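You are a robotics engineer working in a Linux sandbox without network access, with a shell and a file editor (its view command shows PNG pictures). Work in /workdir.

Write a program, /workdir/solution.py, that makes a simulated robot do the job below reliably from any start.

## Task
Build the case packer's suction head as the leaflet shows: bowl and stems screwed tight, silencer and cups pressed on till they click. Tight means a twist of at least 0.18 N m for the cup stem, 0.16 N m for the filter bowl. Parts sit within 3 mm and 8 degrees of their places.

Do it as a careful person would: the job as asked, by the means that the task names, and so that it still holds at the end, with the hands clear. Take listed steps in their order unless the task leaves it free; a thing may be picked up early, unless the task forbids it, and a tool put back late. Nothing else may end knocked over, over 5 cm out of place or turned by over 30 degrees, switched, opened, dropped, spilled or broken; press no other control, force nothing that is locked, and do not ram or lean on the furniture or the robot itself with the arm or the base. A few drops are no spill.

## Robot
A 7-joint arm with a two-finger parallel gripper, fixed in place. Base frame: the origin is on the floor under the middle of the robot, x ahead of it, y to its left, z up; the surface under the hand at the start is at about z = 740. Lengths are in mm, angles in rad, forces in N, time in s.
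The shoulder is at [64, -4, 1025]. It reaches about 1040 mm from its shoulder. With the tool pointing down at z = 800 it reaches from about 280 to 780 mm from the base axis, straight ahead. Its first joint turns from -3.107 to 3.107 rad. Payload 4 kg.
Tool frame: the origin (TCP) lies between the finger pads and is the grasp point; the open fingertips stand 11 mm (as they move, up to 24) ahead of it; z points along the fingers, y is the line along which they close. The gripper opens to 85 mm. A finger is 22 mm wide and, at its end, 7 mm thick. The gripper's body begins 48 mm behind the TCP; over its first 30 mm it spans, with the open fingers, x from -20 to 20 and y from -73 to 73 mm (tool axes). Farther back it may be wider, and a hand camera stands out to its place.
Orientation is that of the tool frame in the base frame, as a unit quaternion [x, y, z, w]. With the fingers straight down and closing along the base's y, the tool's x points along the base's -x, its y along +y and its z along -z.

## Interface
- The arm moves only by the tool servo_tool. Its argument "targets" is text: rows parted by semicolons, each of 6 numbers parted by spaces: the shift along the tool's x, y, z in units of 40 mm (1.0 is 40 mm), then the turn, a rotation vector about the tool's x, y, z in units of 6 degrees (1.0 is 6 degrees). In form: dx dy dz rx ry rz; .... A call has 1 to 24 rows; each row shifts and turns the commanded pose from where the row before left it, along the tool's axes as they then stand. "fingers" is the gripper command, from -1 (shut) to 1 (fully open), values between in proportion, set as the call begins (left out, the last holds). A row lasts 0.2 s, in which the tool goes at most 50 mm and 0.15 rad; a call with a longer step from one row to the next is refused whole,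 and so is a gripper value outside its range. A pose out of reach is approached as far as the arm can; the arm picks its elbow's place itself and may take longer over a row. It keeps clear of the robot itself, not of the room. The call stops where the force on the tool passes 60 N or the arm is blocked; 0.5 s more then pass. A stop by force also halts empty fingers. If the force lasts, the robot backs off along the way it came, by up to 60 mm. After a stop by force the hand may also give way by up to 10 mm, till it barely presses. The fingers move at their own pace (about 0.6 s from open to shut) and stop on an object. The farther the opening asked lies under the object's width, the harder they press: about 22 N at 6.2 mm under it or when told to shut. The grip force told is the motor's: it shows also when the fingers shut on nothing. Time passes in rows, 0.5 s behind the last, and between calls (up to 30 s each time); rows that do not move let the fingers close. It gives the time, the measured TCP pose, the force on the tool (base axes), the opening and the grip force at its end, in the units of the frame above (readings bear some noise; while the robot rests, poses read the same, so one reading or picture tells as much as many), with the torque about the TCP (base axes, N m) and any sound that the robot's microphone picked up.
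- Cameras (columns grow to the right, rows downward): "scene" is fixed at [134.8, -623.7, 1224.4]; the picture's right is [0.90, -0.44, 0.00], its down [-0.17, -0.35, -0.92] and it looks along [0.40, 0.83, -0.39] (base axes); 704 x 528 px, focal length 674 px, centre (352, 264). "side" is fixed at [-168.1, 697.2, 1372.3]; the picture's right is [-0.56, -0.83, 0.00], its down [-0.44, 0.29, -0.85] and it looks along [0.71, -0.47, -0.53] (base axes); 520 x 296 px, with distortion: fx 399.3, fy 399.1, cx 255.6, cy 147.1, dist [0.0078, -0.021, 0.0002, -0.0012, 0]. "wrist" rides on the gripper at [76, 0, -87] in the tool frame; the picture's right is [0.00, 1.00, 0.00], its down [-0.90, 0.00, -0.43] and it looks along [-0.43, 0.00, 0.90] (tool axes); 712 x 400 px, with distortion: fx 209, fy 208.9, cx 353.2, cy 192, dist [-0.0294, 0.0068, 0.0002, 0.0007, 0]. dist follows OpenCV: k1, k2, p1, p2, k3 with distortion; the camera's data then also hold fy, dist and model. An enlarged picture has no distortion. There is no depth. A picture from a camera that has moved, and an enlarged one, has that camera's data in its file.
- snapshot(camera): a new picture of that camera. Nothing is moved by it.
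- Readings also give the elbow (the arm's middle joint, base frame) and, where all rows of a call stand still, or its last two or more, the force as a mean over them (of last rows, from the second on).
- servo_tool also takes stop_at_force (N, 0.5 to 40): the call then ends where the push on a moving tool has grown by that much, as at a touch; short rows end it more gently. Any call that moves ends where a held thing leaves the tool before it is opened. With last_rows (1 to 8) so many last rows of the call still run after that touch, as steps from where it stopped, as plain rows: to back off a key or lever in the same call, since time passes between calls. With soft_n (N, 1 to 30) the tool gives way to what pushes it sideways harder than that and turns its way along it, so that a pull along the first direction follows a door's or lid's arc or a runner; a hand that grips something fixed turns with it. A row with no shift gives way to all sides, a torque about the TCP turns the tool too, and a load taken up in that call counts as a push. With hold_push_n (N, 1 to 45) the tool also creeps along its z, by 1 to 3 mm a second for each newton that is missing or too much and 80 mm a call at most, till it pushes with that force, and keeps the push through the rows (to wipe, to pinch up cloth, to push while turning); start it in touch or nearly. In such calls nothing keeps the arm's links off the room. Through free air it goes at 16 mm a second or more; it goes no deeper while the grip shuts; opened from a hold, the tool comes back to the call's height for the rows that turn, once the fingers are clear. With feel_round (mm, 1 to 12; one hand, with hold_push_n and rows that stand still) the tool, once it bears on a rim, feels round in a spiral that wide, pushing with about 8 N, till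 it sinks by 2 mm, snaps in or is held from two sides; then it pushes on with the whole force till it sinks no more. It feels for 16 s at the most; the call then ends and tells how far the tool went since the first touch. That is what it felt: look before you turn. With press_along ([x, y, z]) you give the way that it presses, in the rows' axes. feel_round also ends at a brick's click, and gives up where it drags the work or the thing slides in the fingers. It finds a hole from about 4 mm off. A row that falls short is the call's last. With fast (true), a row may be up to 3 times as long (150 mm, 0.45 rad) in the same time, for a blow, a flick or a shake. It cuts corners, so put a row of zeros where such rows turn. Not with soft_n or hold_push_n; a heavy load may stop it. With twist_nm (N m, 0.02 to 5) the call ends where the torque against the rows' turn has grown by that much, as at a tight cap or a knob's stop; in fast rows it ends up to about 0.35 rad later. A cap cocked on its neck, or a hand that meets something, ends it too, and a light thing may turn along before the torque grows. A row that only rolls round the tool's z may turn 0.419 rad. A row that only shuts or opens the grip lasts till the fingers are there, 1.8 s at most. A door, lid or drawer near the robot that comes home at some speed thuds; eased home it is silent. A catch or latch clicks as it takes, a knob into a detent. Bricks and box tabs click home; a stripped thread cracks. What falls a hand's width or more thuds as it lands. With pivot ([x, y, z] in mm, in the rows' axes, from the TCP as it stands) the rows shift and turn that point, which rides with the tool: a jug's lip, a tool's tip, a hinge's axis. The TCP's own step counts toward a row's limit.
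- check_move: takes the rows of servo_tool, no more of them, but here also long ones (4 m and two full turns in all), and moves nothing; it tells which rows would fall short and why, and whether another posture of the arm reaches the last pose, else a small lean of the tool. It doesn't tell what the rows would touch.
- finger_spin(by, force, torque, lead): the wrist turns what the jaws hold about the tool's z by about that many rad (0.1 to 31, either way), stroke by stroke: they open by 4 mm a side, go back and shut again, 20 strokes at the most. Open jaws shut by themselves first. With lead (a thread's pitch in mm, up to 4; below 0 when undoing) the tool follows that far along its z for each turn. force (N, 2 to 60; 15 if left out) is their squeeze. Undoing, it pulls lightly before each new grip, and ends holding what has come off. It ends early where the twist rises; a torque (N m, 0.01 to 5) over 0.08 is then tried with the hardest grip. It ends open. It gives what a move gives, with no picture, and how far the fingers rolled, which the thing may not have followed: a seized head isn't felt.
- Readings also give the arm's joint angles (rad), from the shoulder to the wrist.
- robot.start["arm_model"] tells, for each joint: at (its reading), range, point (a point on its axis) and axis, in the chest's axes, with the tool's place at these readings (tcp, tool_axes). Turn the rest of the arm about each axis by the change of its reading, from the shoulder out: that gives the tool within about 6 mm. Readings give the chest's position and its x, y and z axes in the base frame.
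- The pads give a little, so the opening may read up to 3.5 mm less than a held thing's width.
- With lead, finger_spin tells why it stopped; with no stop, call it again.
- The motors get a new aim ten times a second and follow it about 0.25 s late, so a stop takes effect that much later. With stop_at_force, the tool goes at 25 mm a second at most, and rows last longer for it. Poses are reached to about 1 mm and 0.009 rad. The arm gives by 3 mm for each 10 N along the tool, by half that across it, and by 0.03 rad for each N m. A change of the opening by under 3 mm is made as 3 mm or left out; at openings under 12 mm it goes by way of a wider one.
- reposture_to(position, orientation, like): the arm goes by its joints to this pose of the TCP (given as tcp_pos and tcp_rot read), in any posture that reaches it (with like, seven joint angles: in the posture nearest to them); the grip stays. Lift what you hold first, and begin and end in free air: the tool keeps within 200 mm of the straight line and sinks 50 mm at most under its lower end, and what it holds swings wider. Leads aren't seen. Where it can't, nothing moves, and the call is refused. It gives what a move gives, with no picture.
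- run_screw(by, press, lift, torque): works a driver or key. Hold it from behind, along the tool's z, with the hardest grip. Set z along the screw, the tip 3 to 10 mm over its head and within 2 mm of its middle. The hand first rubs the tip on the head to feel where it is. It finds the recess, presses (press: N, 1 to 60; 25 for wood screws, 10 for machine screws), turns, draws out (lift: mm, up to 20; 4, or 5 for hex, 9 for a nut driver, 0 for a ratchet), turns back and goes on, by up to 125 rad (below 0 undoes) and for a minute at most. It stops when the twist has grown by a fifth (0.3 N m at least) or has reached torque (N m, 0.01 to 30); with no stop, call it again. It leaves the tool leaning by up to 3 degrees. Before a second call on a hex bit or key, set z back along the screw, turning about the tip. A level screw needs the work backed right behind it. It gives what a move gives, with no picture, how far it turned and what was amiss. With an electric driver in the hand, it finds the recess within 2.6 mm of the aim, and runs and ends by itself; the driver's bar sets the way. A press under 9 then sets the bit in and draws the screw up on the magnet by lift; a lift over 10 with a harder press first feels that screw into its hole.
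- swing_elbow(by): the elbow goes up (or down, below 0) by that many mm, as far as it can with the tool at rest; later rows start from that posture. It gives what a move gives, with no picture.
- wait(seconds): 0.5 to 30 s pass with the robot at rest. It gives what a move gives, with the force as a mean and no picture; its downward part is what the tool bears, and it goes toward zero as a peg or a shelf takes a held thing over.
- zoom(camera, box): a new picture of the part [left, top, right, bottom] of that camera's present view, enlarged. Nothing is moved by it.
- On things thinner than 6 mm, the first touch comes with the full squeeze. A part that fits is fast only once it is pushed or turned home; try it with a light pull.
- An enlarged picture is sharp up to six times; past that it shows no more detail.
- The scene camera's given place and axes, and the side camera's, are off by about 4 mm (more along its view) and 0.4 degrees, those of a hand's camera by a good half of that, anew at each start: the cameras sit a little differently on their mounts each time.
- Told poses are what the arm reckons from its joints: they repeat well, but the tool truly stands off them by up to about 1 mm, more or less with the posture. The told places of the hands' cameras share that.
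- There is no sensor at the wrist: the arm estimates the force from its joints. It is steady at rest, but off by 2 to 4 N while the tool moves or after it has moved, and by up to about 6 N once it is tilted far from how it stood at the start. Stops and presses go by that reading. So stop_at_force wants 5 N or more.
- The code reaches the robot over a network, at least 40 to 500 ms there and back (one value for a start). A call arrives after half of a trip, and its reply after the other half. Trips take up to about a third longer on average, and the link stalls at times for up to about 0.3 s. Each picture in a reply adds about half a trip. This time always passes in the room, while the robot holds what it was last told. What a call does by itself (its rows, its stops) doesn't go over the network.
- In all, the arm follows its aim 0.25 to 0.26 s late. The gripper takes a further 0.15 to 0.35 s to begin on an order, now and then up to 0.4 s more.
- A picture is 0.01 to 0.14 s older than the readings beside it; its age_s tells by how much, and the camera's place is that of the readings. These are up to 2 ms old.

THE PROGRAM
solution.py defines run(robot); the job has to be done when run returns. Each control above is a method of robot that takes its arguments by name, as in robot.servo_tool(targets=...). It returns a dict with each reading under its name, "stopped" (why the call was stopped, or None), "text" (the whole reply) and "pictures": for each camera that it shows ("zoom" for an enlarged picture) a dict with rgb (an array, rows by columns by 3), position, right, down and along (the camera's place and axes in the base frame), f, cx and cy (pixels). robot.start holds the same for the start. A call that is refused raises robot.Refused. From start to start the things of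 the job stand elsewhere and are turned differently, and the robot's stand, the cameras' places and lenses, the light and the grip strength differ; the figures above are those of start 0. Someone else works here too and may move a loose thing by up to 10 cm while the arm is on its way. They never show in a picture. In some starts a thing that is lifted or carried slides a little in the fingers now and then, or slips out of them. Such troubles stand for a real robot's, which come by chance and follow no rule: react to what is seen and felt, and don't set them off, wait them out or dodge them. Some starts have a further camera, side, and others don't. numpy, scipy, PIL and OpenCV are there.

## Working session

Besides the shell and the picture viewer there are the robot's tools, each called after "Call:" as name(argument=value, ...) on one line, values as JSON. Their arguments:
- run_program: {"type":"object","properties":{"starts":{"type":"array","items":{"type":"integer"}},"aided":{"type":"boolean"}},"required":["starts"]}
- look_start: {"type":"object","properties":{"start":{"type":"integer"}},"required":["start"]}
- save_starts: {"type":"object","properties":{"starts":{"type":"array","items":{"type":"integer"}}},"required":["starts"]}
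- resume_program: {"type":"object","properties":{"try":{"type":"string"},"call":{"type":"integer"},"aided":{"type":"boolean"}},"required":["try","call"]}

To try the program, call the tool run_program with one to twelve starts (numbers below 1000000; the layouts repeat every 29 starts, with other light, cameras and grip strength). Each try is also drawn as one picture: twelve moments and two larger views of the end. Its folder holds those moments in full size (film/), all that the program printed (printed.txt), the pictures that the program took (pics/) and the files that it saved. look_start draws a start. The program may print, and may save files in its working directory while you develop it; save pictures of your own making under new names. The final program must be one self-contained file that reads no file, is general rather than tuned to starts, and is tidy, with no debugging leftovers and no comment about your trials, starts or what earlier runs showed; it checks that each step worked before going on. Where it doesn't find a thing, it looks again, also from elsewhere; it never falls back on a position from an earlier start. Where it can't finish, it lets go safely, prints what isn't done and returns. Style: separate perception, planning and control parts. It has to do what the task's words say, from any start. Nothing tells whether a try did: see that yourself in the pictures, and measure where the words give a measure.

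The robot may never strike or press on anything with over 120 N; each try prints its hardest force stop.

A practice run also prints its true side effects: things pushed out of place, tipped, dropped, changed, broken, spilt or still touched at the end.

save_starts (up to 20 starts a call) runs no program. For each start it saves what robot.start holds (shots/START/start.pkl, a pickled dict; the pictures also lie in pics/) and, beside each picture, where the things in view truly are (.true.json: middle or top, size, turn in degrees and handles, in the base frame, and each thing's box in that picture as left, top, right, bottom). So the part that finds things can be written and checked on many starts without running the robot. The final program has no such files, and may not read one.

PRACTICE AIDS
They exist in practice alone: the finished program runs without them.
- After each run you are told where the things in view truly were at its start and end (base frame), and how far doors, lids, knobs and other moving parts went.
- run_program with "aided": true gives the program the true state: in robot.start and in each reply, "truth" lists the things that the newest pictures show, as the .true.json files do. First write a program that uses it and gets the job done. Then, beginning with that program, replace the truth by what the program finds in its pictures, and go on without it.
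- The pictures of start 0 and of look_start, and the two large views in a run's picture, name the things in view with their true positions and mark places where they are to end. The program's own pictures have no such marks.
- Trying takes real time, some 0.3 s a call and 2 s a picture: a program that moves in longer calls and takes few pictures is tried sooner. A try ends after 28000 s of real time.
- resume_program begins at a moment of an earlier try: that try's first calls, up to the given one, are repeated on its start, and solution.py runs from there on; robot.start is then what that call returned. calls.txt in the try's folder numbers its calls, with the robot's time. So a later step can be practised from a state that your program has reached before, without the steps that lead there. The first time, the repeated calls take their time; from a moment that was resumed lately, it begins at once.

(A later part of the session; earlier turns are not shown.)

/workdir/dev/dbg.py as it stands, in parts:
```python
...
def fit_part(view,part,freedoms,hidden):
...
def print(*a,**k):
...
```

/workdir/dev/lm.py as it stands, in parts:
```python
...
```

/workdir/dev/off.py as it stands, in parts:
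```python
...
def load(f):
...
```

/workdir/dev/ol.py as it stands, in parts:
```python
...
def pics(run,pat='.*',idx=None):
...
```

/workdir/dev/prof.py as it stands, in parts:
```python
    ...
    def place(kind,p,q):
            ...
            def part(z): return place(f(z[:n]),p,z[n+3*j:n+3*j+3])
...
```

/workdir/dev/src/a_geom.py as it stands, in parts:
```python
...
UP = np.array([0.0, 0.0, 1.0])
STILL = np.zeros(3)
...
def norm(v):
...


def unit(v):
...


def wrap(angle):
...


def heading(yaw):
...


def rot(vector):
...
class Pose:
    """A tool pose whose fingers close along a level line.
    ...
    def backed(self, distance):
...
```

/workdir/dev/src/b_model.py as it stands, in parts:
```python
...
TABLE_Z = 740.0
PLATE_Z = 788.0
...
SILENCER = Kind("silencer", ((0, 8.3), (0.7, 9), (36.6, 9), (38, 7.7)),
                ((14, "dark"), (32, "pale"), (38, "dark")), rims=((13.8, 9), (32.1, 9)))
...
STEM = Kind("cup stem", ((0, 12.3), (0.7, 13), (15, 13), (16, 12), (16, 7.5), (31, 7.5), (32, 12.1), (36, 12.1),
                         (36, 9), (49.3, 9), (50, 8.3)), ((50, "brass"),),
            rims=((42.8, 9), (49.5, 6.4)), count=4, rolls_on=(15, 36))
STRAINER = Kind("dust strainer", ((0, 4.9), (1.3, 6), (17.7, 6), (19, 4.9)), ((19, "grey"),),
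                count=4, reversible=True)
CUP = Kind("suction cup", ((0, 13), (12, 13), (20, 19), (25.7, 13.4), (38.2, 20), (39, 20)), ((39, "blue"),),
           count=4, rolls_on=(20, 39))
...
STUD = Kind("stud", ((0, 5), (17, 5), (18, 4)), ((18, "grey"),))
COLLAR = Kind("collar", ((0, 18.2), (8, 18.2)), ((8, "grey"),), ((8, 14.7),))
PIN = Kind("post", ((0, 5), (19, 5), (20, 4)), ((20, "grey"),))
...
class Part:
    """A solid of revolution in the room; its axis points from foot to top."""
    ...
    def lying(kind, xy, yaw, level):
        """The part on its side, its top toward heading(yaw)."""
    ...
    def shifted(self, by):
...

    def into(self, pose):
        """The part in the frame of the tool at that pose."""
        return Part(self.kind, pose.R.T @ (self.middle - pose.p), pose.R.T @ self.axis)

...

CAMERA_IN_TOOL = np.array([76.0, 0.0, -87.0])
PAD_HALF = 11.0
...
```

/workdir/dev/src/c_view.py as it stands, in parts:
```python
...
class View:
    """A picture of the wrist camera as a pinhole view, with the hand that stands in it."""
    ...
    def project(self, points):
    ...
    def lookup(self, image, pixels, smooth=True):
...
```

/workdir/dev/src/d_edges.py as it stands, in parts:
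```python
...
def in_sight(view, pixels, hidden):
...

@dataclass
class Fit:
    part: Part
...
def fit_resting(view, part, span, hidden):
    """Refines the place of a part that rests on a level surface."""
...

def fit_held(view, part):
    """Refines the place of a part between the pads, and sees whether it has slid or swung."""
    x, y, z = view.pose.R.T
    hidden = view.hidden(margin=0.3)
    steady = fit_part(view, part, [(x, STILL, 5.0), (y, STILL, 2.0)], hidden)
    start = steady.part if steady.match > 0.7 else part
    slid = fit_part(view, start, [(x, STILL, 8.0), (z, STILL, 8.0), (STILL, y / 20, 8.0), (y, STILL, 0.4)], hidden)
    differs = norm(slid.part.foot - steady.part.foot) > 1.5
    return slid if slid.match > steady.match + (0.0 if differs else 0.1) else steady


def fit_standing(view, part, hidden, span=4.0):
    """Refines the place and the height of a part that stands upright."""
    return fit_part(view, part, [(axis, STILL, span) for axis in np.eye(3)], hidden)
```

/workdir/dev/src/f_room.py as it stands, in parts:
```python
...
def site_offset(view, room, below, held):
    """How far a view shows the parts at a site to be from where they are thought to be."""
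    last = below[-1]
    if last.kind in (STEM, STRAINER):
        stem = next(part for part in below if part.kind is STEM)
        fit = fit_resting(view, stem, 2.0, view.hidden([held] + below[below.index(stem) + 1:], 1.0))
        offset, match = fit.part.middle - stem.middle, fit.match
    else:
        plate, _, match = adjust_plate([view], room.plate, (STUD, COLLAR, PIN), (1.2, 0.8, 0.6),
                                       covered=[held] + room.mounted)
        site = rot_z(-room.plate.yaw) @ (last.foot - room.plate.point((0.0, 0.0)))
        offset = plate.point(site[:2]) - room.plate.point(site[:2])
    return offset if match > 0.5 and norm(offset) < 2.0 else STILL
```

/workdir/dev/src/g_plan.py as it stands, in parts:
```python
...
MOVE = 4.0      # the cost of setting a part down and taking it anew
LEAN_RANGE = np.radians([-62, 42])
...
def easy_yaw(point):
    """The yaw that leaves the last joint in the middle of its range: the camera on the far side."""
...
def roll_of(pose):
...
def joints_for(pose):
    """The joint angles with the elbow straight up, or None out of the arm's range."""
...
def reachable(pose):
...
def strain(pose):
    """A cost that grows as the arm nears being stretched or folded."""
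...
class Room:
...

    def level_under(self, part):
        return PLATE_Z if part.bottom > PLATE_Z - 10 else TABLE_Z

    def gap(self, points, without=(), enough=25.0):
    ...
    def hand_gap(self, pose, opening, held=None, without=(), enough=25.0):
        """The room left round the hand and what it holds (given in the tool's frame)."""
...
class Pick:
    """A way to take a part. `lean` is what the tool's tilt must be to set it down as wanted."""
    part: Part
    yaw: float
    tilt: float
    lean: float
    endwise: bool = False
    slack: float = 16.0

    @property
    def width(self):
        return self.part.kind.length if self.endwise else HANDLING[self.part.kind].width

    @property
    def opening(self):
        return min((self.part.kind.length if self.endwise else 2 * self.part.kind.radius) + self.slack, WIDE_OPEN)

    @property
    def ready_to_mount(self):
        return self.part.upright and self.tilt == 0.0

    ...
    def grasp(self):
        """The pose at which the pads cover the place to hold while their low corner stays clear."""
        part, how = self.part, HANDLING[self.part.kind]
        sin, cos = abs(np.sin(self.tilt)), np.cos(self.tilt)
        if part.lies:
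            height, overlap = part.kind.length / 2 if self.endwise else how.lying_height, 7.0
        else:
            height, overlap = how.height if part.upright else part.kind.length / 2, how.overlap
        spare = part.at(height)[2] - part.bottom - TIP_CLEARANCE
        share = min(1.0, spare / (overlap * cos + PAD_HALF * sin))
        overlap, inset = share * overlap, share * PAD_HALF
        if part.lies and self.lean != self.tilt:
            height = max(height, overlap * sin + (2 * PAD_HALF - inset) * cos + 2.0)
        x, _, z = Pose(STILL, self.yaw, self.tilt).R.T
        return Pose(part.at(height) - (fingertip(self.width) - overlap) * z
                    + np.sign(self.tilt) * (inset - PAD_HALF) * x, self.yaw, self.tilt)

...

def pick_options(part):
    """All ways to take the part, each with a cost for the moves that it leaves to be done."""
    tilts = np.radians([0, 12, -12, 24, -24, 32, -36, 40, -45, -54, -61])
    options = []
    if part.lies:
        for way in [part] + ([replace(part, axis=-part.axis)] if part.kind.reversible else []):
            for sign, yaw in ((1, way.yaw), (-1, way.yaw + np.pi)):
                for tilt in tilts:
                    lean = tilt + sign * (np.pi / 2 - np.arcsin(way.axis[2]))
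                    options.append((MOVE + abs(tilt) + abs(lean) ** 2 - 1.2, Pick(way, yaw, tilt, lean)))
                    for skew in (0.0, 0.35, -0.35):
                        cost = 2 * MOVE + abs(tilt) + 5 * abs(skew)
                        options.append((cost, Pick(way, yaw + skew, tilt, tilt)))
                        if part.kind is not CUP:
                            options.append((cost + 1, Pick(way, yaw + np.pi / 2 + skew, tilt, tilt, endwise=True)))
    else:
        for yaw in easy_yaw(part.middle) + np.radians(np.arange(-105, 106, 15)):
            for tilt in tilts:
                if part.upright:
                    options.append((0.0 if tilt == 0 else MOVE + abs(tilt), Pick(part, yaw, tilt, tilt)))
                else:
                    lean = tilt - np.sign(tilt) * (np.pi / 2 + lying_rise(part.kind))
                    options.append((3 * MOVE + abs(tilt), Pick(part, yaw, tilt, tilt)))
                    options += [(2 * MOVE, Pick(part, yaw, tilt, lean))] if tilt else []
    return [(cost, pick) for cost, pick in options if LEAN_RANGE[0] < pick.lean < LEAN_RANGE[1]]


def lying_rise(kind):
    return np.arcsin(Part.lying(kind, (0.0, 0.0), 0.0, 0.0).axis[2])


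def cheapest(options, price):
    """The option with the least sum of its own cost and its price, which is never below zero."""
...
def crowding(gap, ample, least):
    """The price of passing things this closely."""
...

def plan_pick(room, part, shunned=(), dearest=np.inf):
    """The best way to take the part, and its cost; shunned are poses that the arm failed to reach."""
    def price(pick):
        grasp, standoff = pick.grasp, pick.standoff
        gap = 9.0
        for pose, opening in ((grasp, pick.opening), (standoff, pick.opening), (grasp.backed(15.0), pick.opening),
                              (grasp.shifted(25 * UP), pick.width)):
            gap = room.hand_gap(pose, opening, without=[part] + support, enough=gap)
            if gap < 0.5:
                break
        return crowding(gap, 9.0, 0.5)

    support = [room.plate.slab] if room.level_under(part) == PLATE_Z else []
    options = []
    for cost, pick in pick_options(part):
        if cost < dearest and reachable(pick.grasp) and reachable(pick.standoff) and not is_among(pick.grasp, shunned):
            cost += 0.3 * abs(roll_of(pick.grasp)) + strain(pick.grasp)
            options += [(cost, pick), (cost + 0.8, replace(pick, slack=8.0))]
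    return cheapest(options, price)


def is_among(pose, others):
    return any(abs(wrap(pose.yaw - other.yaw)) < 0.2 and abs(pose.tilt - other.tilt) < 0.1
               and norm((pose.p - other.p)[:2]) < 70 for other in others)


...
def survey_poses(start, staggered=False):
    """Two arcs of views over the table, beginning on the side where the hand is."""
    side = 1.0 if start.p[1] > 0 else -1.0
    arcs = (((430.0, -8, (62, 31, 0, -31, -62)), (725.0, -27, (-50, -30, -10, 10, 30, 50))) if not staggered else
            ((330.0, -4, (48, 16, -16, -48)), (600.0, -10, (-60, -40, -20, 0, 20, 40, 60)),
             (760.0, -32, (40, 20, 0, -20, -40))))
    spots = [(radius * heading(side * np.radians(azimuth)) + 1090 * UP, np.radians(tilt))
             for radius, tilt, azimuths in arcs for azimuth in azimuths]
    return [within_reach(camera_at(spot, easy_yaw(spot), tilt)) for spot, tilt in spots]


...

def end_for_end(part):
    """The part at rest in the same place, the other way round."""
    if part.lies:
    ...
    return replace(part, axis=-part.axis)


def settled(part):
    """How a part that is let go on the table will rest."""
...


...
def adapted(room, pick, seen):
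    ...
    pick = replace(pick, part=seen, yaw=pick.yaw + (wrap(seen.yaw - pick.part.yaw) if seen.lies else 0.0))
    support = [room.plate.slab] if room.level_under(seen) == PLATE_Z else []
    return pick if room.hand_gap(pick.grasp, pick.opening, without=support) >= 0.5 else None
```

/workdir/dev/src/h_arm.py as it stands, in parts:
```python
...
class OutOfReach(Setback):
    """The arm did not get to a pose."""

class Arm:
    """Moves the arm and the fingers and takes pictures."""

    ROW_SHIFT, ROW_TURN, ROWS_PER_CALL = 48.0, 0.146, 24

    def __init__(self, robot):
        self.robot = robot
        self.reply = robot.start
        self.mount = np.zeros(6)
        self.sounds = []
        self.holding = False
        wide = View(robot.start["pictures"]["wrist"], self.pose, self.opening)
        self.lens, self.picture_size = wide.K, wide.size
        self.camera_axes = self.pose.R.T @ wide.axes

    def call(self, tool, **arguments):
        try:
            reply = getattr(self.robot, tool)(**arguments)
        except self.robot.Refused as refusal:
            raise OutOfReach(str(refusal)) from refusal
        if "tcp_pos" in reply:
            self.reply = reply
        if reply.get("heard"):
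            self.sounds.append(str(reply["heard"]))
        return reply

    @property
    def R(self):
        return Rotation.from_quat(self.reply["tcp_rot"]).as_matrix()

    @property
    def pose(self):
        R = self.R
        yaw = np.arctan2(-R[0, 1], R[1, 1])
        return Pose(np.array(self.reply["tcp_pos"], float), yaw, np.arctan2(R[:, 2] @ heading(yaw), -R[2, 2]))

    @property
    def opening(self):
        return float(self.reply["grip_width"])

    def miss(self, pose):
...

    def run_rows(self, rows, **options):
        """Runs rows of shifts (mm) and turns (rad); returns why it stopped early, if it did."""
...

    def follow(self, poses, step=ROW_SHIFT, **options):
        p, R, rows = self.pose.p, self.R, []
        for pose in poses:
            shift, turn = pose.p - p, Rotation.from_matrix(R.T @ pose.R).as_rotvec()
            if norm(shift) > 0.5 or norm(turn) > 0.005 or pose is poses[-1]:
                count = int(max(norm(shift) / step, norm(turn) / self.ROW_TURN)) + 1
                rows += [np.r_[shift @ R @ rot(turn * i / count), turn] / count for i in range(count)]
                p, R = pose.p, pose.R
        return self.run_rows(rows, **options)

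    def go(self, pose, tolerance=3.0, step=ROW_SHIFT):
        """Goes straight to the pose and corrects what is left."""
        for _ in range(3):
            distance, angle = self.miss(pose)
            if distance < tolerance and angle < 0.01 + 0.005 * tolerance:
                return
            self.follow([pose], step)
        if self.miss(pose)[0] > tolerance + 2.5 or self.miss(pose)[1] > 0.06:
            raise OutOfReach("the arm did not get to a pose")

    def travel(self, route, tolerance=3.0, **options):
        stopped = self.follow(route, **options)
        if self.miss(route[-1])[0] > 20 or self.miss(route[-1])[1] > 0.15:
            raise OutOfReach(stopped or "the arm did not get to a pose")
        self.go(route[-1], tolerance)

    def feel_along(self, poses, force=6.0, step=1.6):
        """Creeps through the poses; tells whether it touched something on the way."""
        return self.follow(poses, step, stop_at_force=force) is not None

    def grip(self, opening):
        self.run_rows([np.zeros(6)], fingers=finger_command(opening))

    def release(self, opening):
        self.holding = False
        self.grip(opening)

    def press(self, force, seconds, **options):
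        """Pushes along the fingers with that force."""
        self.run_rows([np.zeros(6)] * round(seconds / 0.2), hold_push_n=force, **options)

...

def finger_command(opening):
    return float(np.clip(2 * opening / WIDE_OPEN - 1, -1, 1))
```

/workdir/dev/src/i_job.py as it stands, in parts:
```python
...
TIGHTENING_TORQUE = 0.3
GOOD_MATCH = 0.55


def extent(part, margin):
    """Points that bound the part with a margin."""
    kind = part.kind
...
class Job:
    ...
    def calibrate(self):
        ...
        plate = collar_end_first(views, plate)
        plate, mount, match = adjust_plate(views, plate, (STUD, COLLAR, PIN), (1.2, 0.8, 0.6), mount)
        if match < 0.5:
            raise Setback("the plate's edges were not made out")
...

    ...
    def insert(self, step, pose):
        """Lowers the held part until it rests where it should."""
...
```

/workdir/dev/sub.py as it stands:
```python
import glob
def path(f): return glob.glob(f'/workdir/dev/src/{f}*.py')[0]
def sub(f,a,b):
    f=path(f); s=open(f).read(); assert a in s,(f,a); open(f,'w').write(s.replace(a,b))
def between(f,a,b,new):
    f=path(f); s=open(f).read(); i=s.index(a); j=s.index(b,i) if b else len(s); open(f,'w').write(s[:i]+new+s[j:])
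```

```bash
cd /workdir
python3 - <<'E'
import pickle,numpy as np
from scipy.spatial.transform import Rotation
np.set_printoptions(precision=2,suppress=True)
for s in range(20):
    st=pickle.load(open(f'/workdir/shots/{s}/start.pkl','rb')); R=Rotation.from_quat(st['tcp_rot']).as_matrix(); pic=st['pictures']['wrist']
    b=np.array(pic['position'])-st['tcp_pos']-R@[75.65,0,-87.05]; print(s,b,round(np.linalg.norm(b),2),pic['rgb'].shape,round(pic['f']),end=' | ' if s%2==0 else '\n')
E
grep -h "^[0-9]* finge" runs/016_start[12]/log.txt | sed -E 's/.*lead.: ([0-9.]+)\}/\1/; s/\| F:.*\| g: [0-9.]+//; s/\| q: \[[^]]*\]//' | cut -c1-200
```

```text
0 [-0.75  0.35 -1.25] 1.5 (400, 712, 3) 209 | 1 [ 0.65  1.2  -1.25] 1.85 (400, 712, 3) 209
2 [-0.65 -0.75 -1.25] 1.6 (400, 712, 3) 209 | 3 [ 0.62 -0.37 -1.1 ] 1.32 (400, 712, 3) 209
4 [ 0.95 -0.4  -1.45] 1.78 (400, 712, 3) 209 | 5 [-0.92  0.7  -1.4 ] 1.82 (400, 712, 3) 209
6 [ 0.55 -0.9  -1.05] 1.49 (400, 712, 3) 209 | 7 [-0.95  0.   -1.05] 1.42 (400, 712, 3) 209
8 [-1.05  0.23 -0.85] 1.37 (400, 712, 3) 209 | 9 [-0.95 -0.1  -0.95] 1.35 (400, 712, 3) 209
10 [-0.28 -0.85 -1.2 ] 1.5 (400, 712, 3) 209 | 11 [-0.88 -0.1  -1.  ] 1.33 (400, 712, 3) 209
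12 [-0.32 -0.48 -1.  ] 1.16 (400, 712, 3) 209 | 13 [ 1.12 -0.73 -1.6 ] 2.08 (400, 712, 3) 209
14 [-0.95  0.5  -1.05] 1.5 (400, 712, 3) 209 | 15 [-0.45 -1.05 -1.15] 1.62 (400, 712, 3) 209
16 [ 0.95  1.02 -1.55] 2.09 (400, 712, 3) 209 | 17 [ 0.35  0.85 -1.15] 1.47 (400, 712, 3) 209
18 [ 0.92 -0.55 -1.2 ] 1.61 (400, 712, 3) 209 | 19 [-0.85  1.28 -1.75] 2.33 (400, 712, 3) 209
2.0 180.5 | [644.9, -21.9, 825.9]   | fingers rolled: 15.882 | strokes: 6
2.0 207.8 | [645.0, -21.7, 825.8]   | fingers rolled: 2.496 | strokes: 3 | stopped: the twist at the wrist rose to the torque asked for
1.5 442.2 | [602.8, 38.1, 827.2]   | fingers rolled: 15.708 | strokes: 6
1.5 504.5 | [601.5, 38.8, 825.0]   | fingers rolled: 9.652 | strokes: 6 | stopped: the twist at the wrist rose to the torque asked for
1.5 627.5 | [688.3, 38.3, 828.0]   | fingers rolled: 15.708 | strokes: 6
1.5 693.1 | [688.2, 38.0, 826.1]   | fingers rolled: 10.629 | strokes: 6
1.5 753.9 | [688.6, 38.6, 825.5]   | fingers rolled: 6.109 | strokes: 8
1.5 801.8 | [687.8, 38.4, 825.4]   | fingers rolled: 3.613 | strokes: 6 | stopped: the twist at the wrist rose to the torque asked for
1.5 926.8 | [603.0, -138.3, 828.1]   | fingers rolled: 15.882 | strokes: 6
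1.5 1000.3 | [602.3, -138.1, 826.1]   | fingers rolled: 10.612 | strokes: 7
1.5 1067.4 | [603.2, -137.8, 827.3]   | fingers rolled: 7.487 | strokes: 8 | stopped: the twist at the wrist rose to the torque asked for
1.5 1197.7 | [688.3, -137.0, 827.7]   | fingers rolled: 15.708 | strokes: 6
1.5 1258.8 | [688.1, -137.3, 825.1]   | fingers rolled: 12.566 | strokes: 5
1.5 1328.6 | [688.6, -137.4, 823.8]   | fingers rolled: 8.727 | strokes: 7 | stopped: the twist at the wrist rose to the torque asked for
2.0 176.2 | [645.5, -72.4, 827.9]   | fingers rolled: 15.882 | strokes: 6
2.0 203.5 | [645.0, -72.4, 827.1]   | fingers rolled: 2.496 | strokes: 3 | stopped: the twist at the wrist rose to the torque asked for
1.5 465.7 | [602.4, -12.4, 829.1]   | fingers rolled: 16.057 | strokes: 6
1.5 531.5 | [601.8, -12.4, 827.7]   | fingers rolled: 10.612 | strokes: 6
1.5 586.8 | [601.7, -11.3, 828.9]   | fingers rolled: 4.032 | strokes: 8 | stopped: the twist at the wrist rose to the torque asked for
1.5 701.6 | [688.0, -11.7, 829.8]   | fingers rolled: 15.708 | strokes: 6
1.5 769.1 | [687.4, -12.2, 828.1]   | fingers rolled: 10.507 | strokes: 6
1.5 811.7 | [688.7, -12.1, 828.0]   | fingers rolled: 4.136 | strokes: 5 | stopped: it turns too hard, or the strokes slip, at about 0.29 N m
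1.5 876.8 | [686.9, -11.2, 828.9]   | fingers rolled: 7.627 | strokes: 6
1.5 942.5 | [687.2, -12.4, 828.9]   | fingers rolled: 5.55 | strokes: 9
```

```bash
cd /workdir; cp -r dev/src dev/src_bak1; python3 - <<'E'
import sys; sys.path.insert(0,'dev')
from sub import *
sub('b','CAMERA_IN_TOOL = np.array([76.0, 0.0, -87.0])','CAMERA_IN_TOOL = np.array([75.7, 0.0, -87.0])')
between('h','class Arm:','    def run_rows','''class Arm:
    """Moves the arm and the fingers and takes pictures."""

    ROW_SHIFT, ROW_TURN, ROW_ROLL, ROWS_PER_CALL = 48.0, 0.146, 0.4, 24

    def __init__(self, robot):
        self.robot = robot
        self.mount = np.zeros(6)
        self.sounds = []
        self.holding = False
        self.read(robot.start)
        wide = View(robot.start["pictures"]["wrist"], self.pose, self.opening)
        self.lens, self.picture_size = wide.K, wide.size
        self.camera_axes = self.R.T @ wide.axes
        self.camera_bias = wide.origin - self.p - self.R @ CAMERA_IN_TOOL

    def read(self, reply):
        self.p, self.R = np.array(reply["tcp_pos"], float), Rotation.from_quat(reply["tcp_rot"]).as_matrix()
        self.opening, self.joints = float(reply["grip_width"]), np.array(reply["joint angles"], float)

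    def call(self, tool, **arguments):
        try:
            reply = getattr(self.robot, tool)(**arguments)
        except self.robot.Refused as refusal:
            raise OutOfReach(str(refusal)) from refusal
        if "tcp_pos" in reply:
            self.read(reply)
        if reply.get("heard"):
            self.sounds.append(str(reply["heard"]))
        return reply

    @property
    def pose(self):
        yaw = np.arctan2(-self.R[0, 1], self.R[1, 1])
        return Pose(self.p, yaw, np.arctan2(self.R[:, 2] @ heading(yaw), -self.R[2, 2]))

    def miss(self, pose):
        """How far the tool is from the pose, in mm and in rad."""
        return norm(pose.p - self.p), Rotation.from_matrix(self.R.T @ pose.R).magnitude()

''')
between('h','    def follow','def finger_command','''    def follow(self, poses, step=ROW_SHIFT, **options):
        p, R, rows = self.p, self.R, []
        for pose in poses:
            shift, turn = pose.p - p, Rotation.from_matrix(R.T @ pose.R).as_rotvec()
            if norm(shift) > 0.5 or norm(turn) > 0.005 or pose is poses[-1]:
                count = int(max(norm(shift) / step, norm(turn) / self.ROW_TURN)) + 1
                rows += [np.r_[shift @ R @ rot(turn * i / count), turn] / count for i in range(count)]
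                p, R = pose.p, pose.R
        return self.run_rows(rows, **options)

    def travel(self, route, tolerance=3.0, **options):
        """Follows the route through free air and corrects what is left at its end."""
        goal = route[-1]
        stopped = self.follow(route, **options)
        for _ in range(2):
            distance, angle = self.miss(goal)
            if distance > 20 or angle > 0.15 or (distance < tolerance and angle < 0.01 + 0.005 * tolerance):
                break
            stopped = self.follow([goal], stop_at_force=10.0)
        distance, angle = self.miss(goal)
        if distance > tolerance + 2.5 or angle > 0.06:
            raise OutOfReach(stopped or "the arm did not get to a pose")

    def feel_along(self, poses, force=6.0, step=1.6):
        """Creeps through the poses; tells whether it touched something on the way."""
        return self.follow(poses, step, stop_at_force=force) is not None

    def creep(self, poses):
        """Goes through the poses at a pace that stops at a touch; tells whether it got to the last."""
        return any(not self.feel_along(way, force=8.0, step=5.0) or self.miss(poses[-1])[0] < 2.0
                   for way in (poses, poses[-1:]))

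    def grip(self, opening):
        self.run_rows([np.zeros(6)], fingers=finger_command(opening))

    def release(self, opening):
        self.holding = False
        self.grip(opening)

    def press(self, force, seconds, **options):
        """Pushes along the fingers with that force."""
        self.run_rows([np.zeros(6)] * round(seconds / 0.2), hold_push_n=force, **options)

    def spin(self, pitch, torque):
        """Screws in for a while; tells whether the twist stopped it."""
        self.holding = False
        stopped = self.call("finger_spin", by=31.0, force=20, torque=torque, lead=pitch)["stopped"] or ""
        return "rose to the torque" in stopped or "turns too hard" in stopped

    def unwind(self, yaw):
        """Rolls the open hand back to that yaw, the way that keeps the last joint off its limits."""
        roll = self.joints[6] + wrap(roll_of(self.pose) - self.joints[6]) - roll_of(replace(self.pose, yaw=yaw))
        count = int(abs(roll) / self.ROW_ROLL) + 1
        self.run_rows([np.r_[np.zeros(5), roll / count]] * count)

    def untwist(self):
        """Puts the elbow back up where the wrist's joints have wound toward their limits."""
        pose = self.pose
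        wanted = joints_for(pose)
        if wanted is not None and np.abs(self.joints - wanted).max() > 0.5:
            self.call("reposture_to", position=pose.p.tolist(), like=np.clip(wanted, -3.0, 3.0).tolist(),
                      orientation=Rotation.from_matrix(pose.R).as_quat().tolist())

    def wait(self, seconds):
        self.call("wait", seconds=seconds)

    def view(self, picture):
        """The picture as a view; its camera also tells where the tool has settled since the last move."""
        position = np.array(picture["position"], float) - self.camera_bias
        self.R = np.stack([picture[axis] for axis in ("right", "down", "along")], 1) @ self.camera_axes.T
        self.p = position - self.R @ CAMERA_IN_TOOL
        return View({**picture, "position": position}, self.pose, self.opening, self.mount)

    def look(self):
        return self.view(self.call("snapshot", camera="wrist")["pictures"]["wrist"])

    def look_at(self, points):
        """An enlarged view that takes in the points."""
        local = ((points - self.p) @ self.R - CAMERA_IN_TOOL) @ self.camera_axes
        pixels = local[:, :2] / np.maximum(local[:, 2:], 10.0) * self.lens[0, 0] + self.lens[:2, 2]
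        low, high = np.clip(pixels.min(0), 0, self.picture_size), np.clip(pixels.max(0), 0, self.picture_size)
        half = self.picture_size / 2 * np.clip(((high - low + 8) / self.picture_size).max(), 1 / 6, 0.98)
        centre = np.clip((low + high) / 2, half, self.picture_size - half)
        box = [int(round(value)) for value in (*(centre - half), *(centre + half))]
        return self.view(self.call("zoom", camera="wrist", box=box)["pictures"]["zoom"])


''')

# ---- perception
between('d','def fit_held',None,'''def fit_held(view, part):
    """Refines the place of a part between the pads. Returns the fit and whether the part has slid or swung.

    One view hardly tells a shift along the fingers from one across them, so a part that shows
    nearly where it is expected is taken to be as deep in the fingers as it was gripped.
    """
    x, y, z = view.pose.R.T
    hidden = view.hidden(margin=0.3)
    steady = fit_part(view, part, [(x, STILL, 3.0), (y, STILL, 2.0)], hidden)
    slid = fit_part(view, part, [(-UP, STILL, 12.0), (STILL, y / 20, 8.0), (y, STILL, 2.0)], hidden)
    if abs((steady.part.middle - part.middle) @ x) < 1.3 and steady.match > max(slid.match - 0.1, GOOD_MATCH):
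        return steady, False
    swung = fit_part(view, part, [(x, STILL, 9.0), (z, STILL, 9.0), (STILL, y / 20, 12.0), (y, STILL, 0.4)], hidden)
    return (swung if swung.match > slid.match + 0.1 else slid), True


def fit_on_site(view, part, rise, hidden):
    """Finds how high a part stands that can be up to `rise` over its place."""
    x, y, _ = view.pose.R.T
    fit = fit_part(view, part.shifted(rise / 2 * UP), [(UP, STILL, rise / 2 + 3), (y, STILL, 3.0)], hidden)
    if part.kind.radius < STEM.radius or part.kind is CUP:
        return fit
    return fit_part(view, fit.part, [(axis, STILL, 3.0) for axis in (x, y, UP)], hidden)


def band_contrast(view, part, hidden):
    """How much brighter the part is where it should be pale than where it would be if it were reversed."""
    def brightness(heights):
        middles = part.foot + np.array(heights)[:, None] * part.axis
        toward = view.origin - middles
        pixels = view.project(middles + part.kind.radius * unit(toward - np.outer(toward @ part.axis, part.axis)))
        seen = in_sight(view, pixels, hidden)
        return view.lookup(view.tone, pixels)[seen].mean() if seen.any() else np.nan

    heights = np.arange(1.0, part.kind.length - 1)
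    limits, colours = zip(*part.kind.colours)
    shades = np.array(colours)[np.searchsorted(limits, heights)]
    mirrored = np.array(colours)[np.searchsorted(limits, part.kind.length - heights)]
    telling = heights[(shades == "pale") & (mirrored == "dark")][1:-1]
    return np.nan_to_num(brightness(telling) - brightness(part.kind.length - telling)) if len(telling) else 0.0


def find_resting(view, part, span, hidden):
    """The resting part as a close view shows it, maybe the other way round; None if it is not there."""
    fit = fit_resting(view, part, span, hidden)
    if not part.kind.reversible:
        other = fit_resting(view, fit.part.end_for_end(), 4.0, hidden)
        lead = other.match - fit.match - 0.1 * np.clip(band_contrast(view, fit.part, hidden), -3, 3)
        fit = other if lead > 0.1 else fit
    return fit.part if fit.match > GOOD_MATCH and fit.seen > 0.4 else None


''')
sub('d','''@dataclass
class Fit:''','''GOOD_MATCH = 0.55


@dataclass
class Fit:''')
sub('b','''    def into(self, pose):''','''    def end_for_end(self):
        """The part at rest in the same place, the other way round."""
        if self.lies:
            return Part.lying(self.kind, self.middle, self.yaw + np.pi, self.bottom)
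        return Part(self.kind, self.middle, -self.axis)

    def into(self, pose):''')
between('g','def end_for_end','def settled','')
sub('f','''    if last.kind in (STEM, STRAINER):
        stem = next(part for part in below if part.kind is STEM)
        fit = fit_resting(view, stem, 2.0,''','''    if last.kind in (STEM, STRAINER):
        stem = next(part for part in below if part.kind is STEM)
        fit = fit_resting(view, stem, 2.5,''')
sub('f','(STUD, COLLAR, PIN), (1.2, 0.8, 0.6),\n','(STUD, COLLAR, PIN), (1.6, 1.0, 0.6),\n')
sub('f','match > 0.5 and norm(offset) < 2.0','match > 0.5 and norm(offset) < 2.8')

# ---- planning
sub('g','''    slack: float = 16.0
''','''    slack: float = 16.0
    aside: float = 0.0
''')
sub('g','return self.part.upright and self.tilt == 0.0','return self.part.upright and self.tilt == 0.0 and self.aside == 0.0')
sub('g','''                    + np.sign(self.tilt) * (inset - PAD_HALF) * x, self.yaw, self.tilt)''','''                    + np.sign(self.tilt) * (inset - PAD_HALF) * x + self.aside * heading(self.yaw), self.yaw, self.tilt)''')
sub('g','''    """A way to take a part. `lean` is what the tool's tilt must be to set it down as wanted."""''','''    """A way to take a part.

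    `lean` is the tool's tilt that sets it down as wanted, `slack` how much wider than the part the
    fingers open, `aside` how far they stand off its middle.
    """''')
between('g','def pick_options','def lying_rise','''def pick_options(part):
    """All ways to take the part, each with a cost for the moves that it leaves to be done."""
    def moves_only(cost, pick):
        asides = (0.0, 7.0, -7.0) if abs(pick.tilt) < 0.45 else (0.0,)
        return [(cost + abs(pick.tilt) + 0.2 * abs(aside), replace(pick, aside=aside)) for aside in asides]

    tilts = np.radians([0, 12, -12, 24, -24, 32, -36, 40, -45, -54, -61])
    options = []
    if part.lies:
        for way in [part] + ([replace(part, axis=-part.axis)] if part.kind.reversible else []):
            for sign, yaw in ((1, way.yaw), (-1, way.yaw + np.pi)):
                for tilt in tilts:
                    lean = tilt + sign * (np.pi / 2 - np.arcsin(way.axis[2]))
                    options.append((MOVE + abs(tilt) + abs(lean) ** 2 - 1.2, Pick(way, yaw, tilt, lean)))
                    options += moves_only(2 * MOVE, Pick(way, yaw, tilt, tilt))
                    if part.kind is not CUP:
                        options += moves_only(2 * MOVE + 1, Pick(way, yaw + np.pi / 2, tilt, tilt, endwise=True))
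    else:
        for yaw in easy_yaw(part.middle) + np.radians(np.arange(-105, 106, 15)):
            options += [(0.0, Pick(part, yaw, 0.0, 0.0))] if part.upright else []
            for tilt in tilts:
                options += moves_only(MOVE if part.upright else 3 * MOVE, Pick(part, yaw, tilt, tilt))
                if tilt and not part.upright:
                    lean = tilt - np.sign(tilt) * (np.pi / 2 + lying_rise(part.kind))
                    options.append((2 * MOVE, Pick(part, yaw, tilt, lean)))
    return [(cost, pick) for cost, pick in options if LEAN_RANGE[0] < pick.lean < LEAN_RANGE[1]]


''')
between('g','def plan_pick','def is_among','''def plan_pick(room, part, shunned=(), dearest=np.inf, ignoring=()):
    """The best way to take the part, and its cost; shunned are poses that the arm failed to reach."""
    def price(pick):
        grasp, standoff, held = pick.grasp, pick.standoff, pick.part.into(pick.grasp)
        gap = 9.0
        for pose, carried in ((grasp, None), (standoff, held), (grasp.backed(15.0), None),
                              (standoff.shifted(20 * UP), held), (standoff.shifted(45 * UP), held)):
            gap = room.hand_gap(pose, pick.opening, carried, [part, *room.support(part), *ignoring], gap)
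            if gap < 0.5:
                break
        return crowding(gap, 9.0, 0.5)

    options = []
    for cost, pick in pick_options(part):
        if cost < dearest and reachable(pick.grasp) and reachable(pick.standoff) and not is_among(pick.grasp, shunned):
            cost += 0.3 * abs(roll_of(pick.grasp)) + strain(pick.grasp)
            options += [(cost, pick), (cost + 0.8, replace(pick, slack=8.0))]
    return cheapest(options, price)


def plan_fetch(room, parts, hand, shunned):
    """The best way to take one of the parts, else a neighbour that is in the way; those on the plate go first."""
    def best(candidates):
        plans = [plan_pick(room, part, shunned) for part in candidates]
        plans = [(cost + norm(pick.part.middle - hand.p) / 1000 - 20 * bool(room.support(pick.part)), pick)
                 for pick, cost in plans if pick]
        return min(plans, key=lambda plan: plan[0])[1] if plans else None

    return best(parts) or best(other for part in parts for other in room.loose
                               if other is not part and norm(other.middle - part.middle) < 110
                               and plan_pick(room, part, shunned, ignoring=[other])[0])


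''')
sub('g','''    def level_under(self, part):
        return PLATE_Z if part.bottom > PLATE_Z - 10 else TABLE_Z
''','''    def at_site(self, point):
        """The fittings and mounted parts that stand at that place, from the lowest up."""
        return [part for part in self.plate.fittings + self.mounted if norm((part.foot - point)[:2]) < 5]

    def support(self, part):
        """What a loose part rests on, other than the table."""
        return [self.plate.slab] + self.at_site(part.middle) if part.bottom > PLATE_Z - 10 else []
''')
sub('g','''    support = [room.plate.slab] if room.level_under(seen) == PLATE_Z else []
    return pick if room.hand_gap(pick.grasp, pick.opening, without=support) >= 0.5 else None''','''    return pick if room.hand_gap(pick.grasp, pick.opening, without=room.support(seen)) >= 0.5 else None''')
sub('g','((330.0, -4, (48, 16, -16, -48)),','((420.0, 6, (48, 16, -16, -48)),')
E
cat > /tmp/t.py <<'E'
exec(open('/workdir/dev/ol.py').read())
for s in range(4):
    for v in pics(f'016_start{s}','inspect'):
        if v.fits and v.fits[0][0].kind is SILENCER:
            p=v.fits[0][1]; h=v.hidden(margin=1.5); print(s,v.i,p.lies,[round(f[2],2) for f in v.fits],band_contrast(v,p,h),band_contrast(v,p.end_for_end(),h))
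E
python3 /tmp/t.py
```

```text
0 24 True [np.float64(0.99), np.float64(0.89)] 2.6908302 -2.6908302
0 26 False [np.float64(1.0), np.float64(0.89)] 4.39691 -4.39691
1 26 True [np.float64(1.0), np.float64(0.89)] 5.9475617 -5.9475617
1 28 False [np.float64(1.0), np.float64(0.91)] 4.8919244 -4.8919244
2 24 True [np.float64(1.0), np.float64(0.9)] 5.468134 -5.468134
2 26 False [np.float64(0.99), np.float64(0.89)] 6.126882 -6.126882
3 26 True [np.float64(0.96), np.float64(0.77)] 5.2438955 -5.2438955
3 28 True [np.float64(0.99), np.float64(0.87)] 6.79688 -6.79688
3 30 False [np.float64(0.98), np.float64(0.89)] 4.9497066 -4.9497066
```

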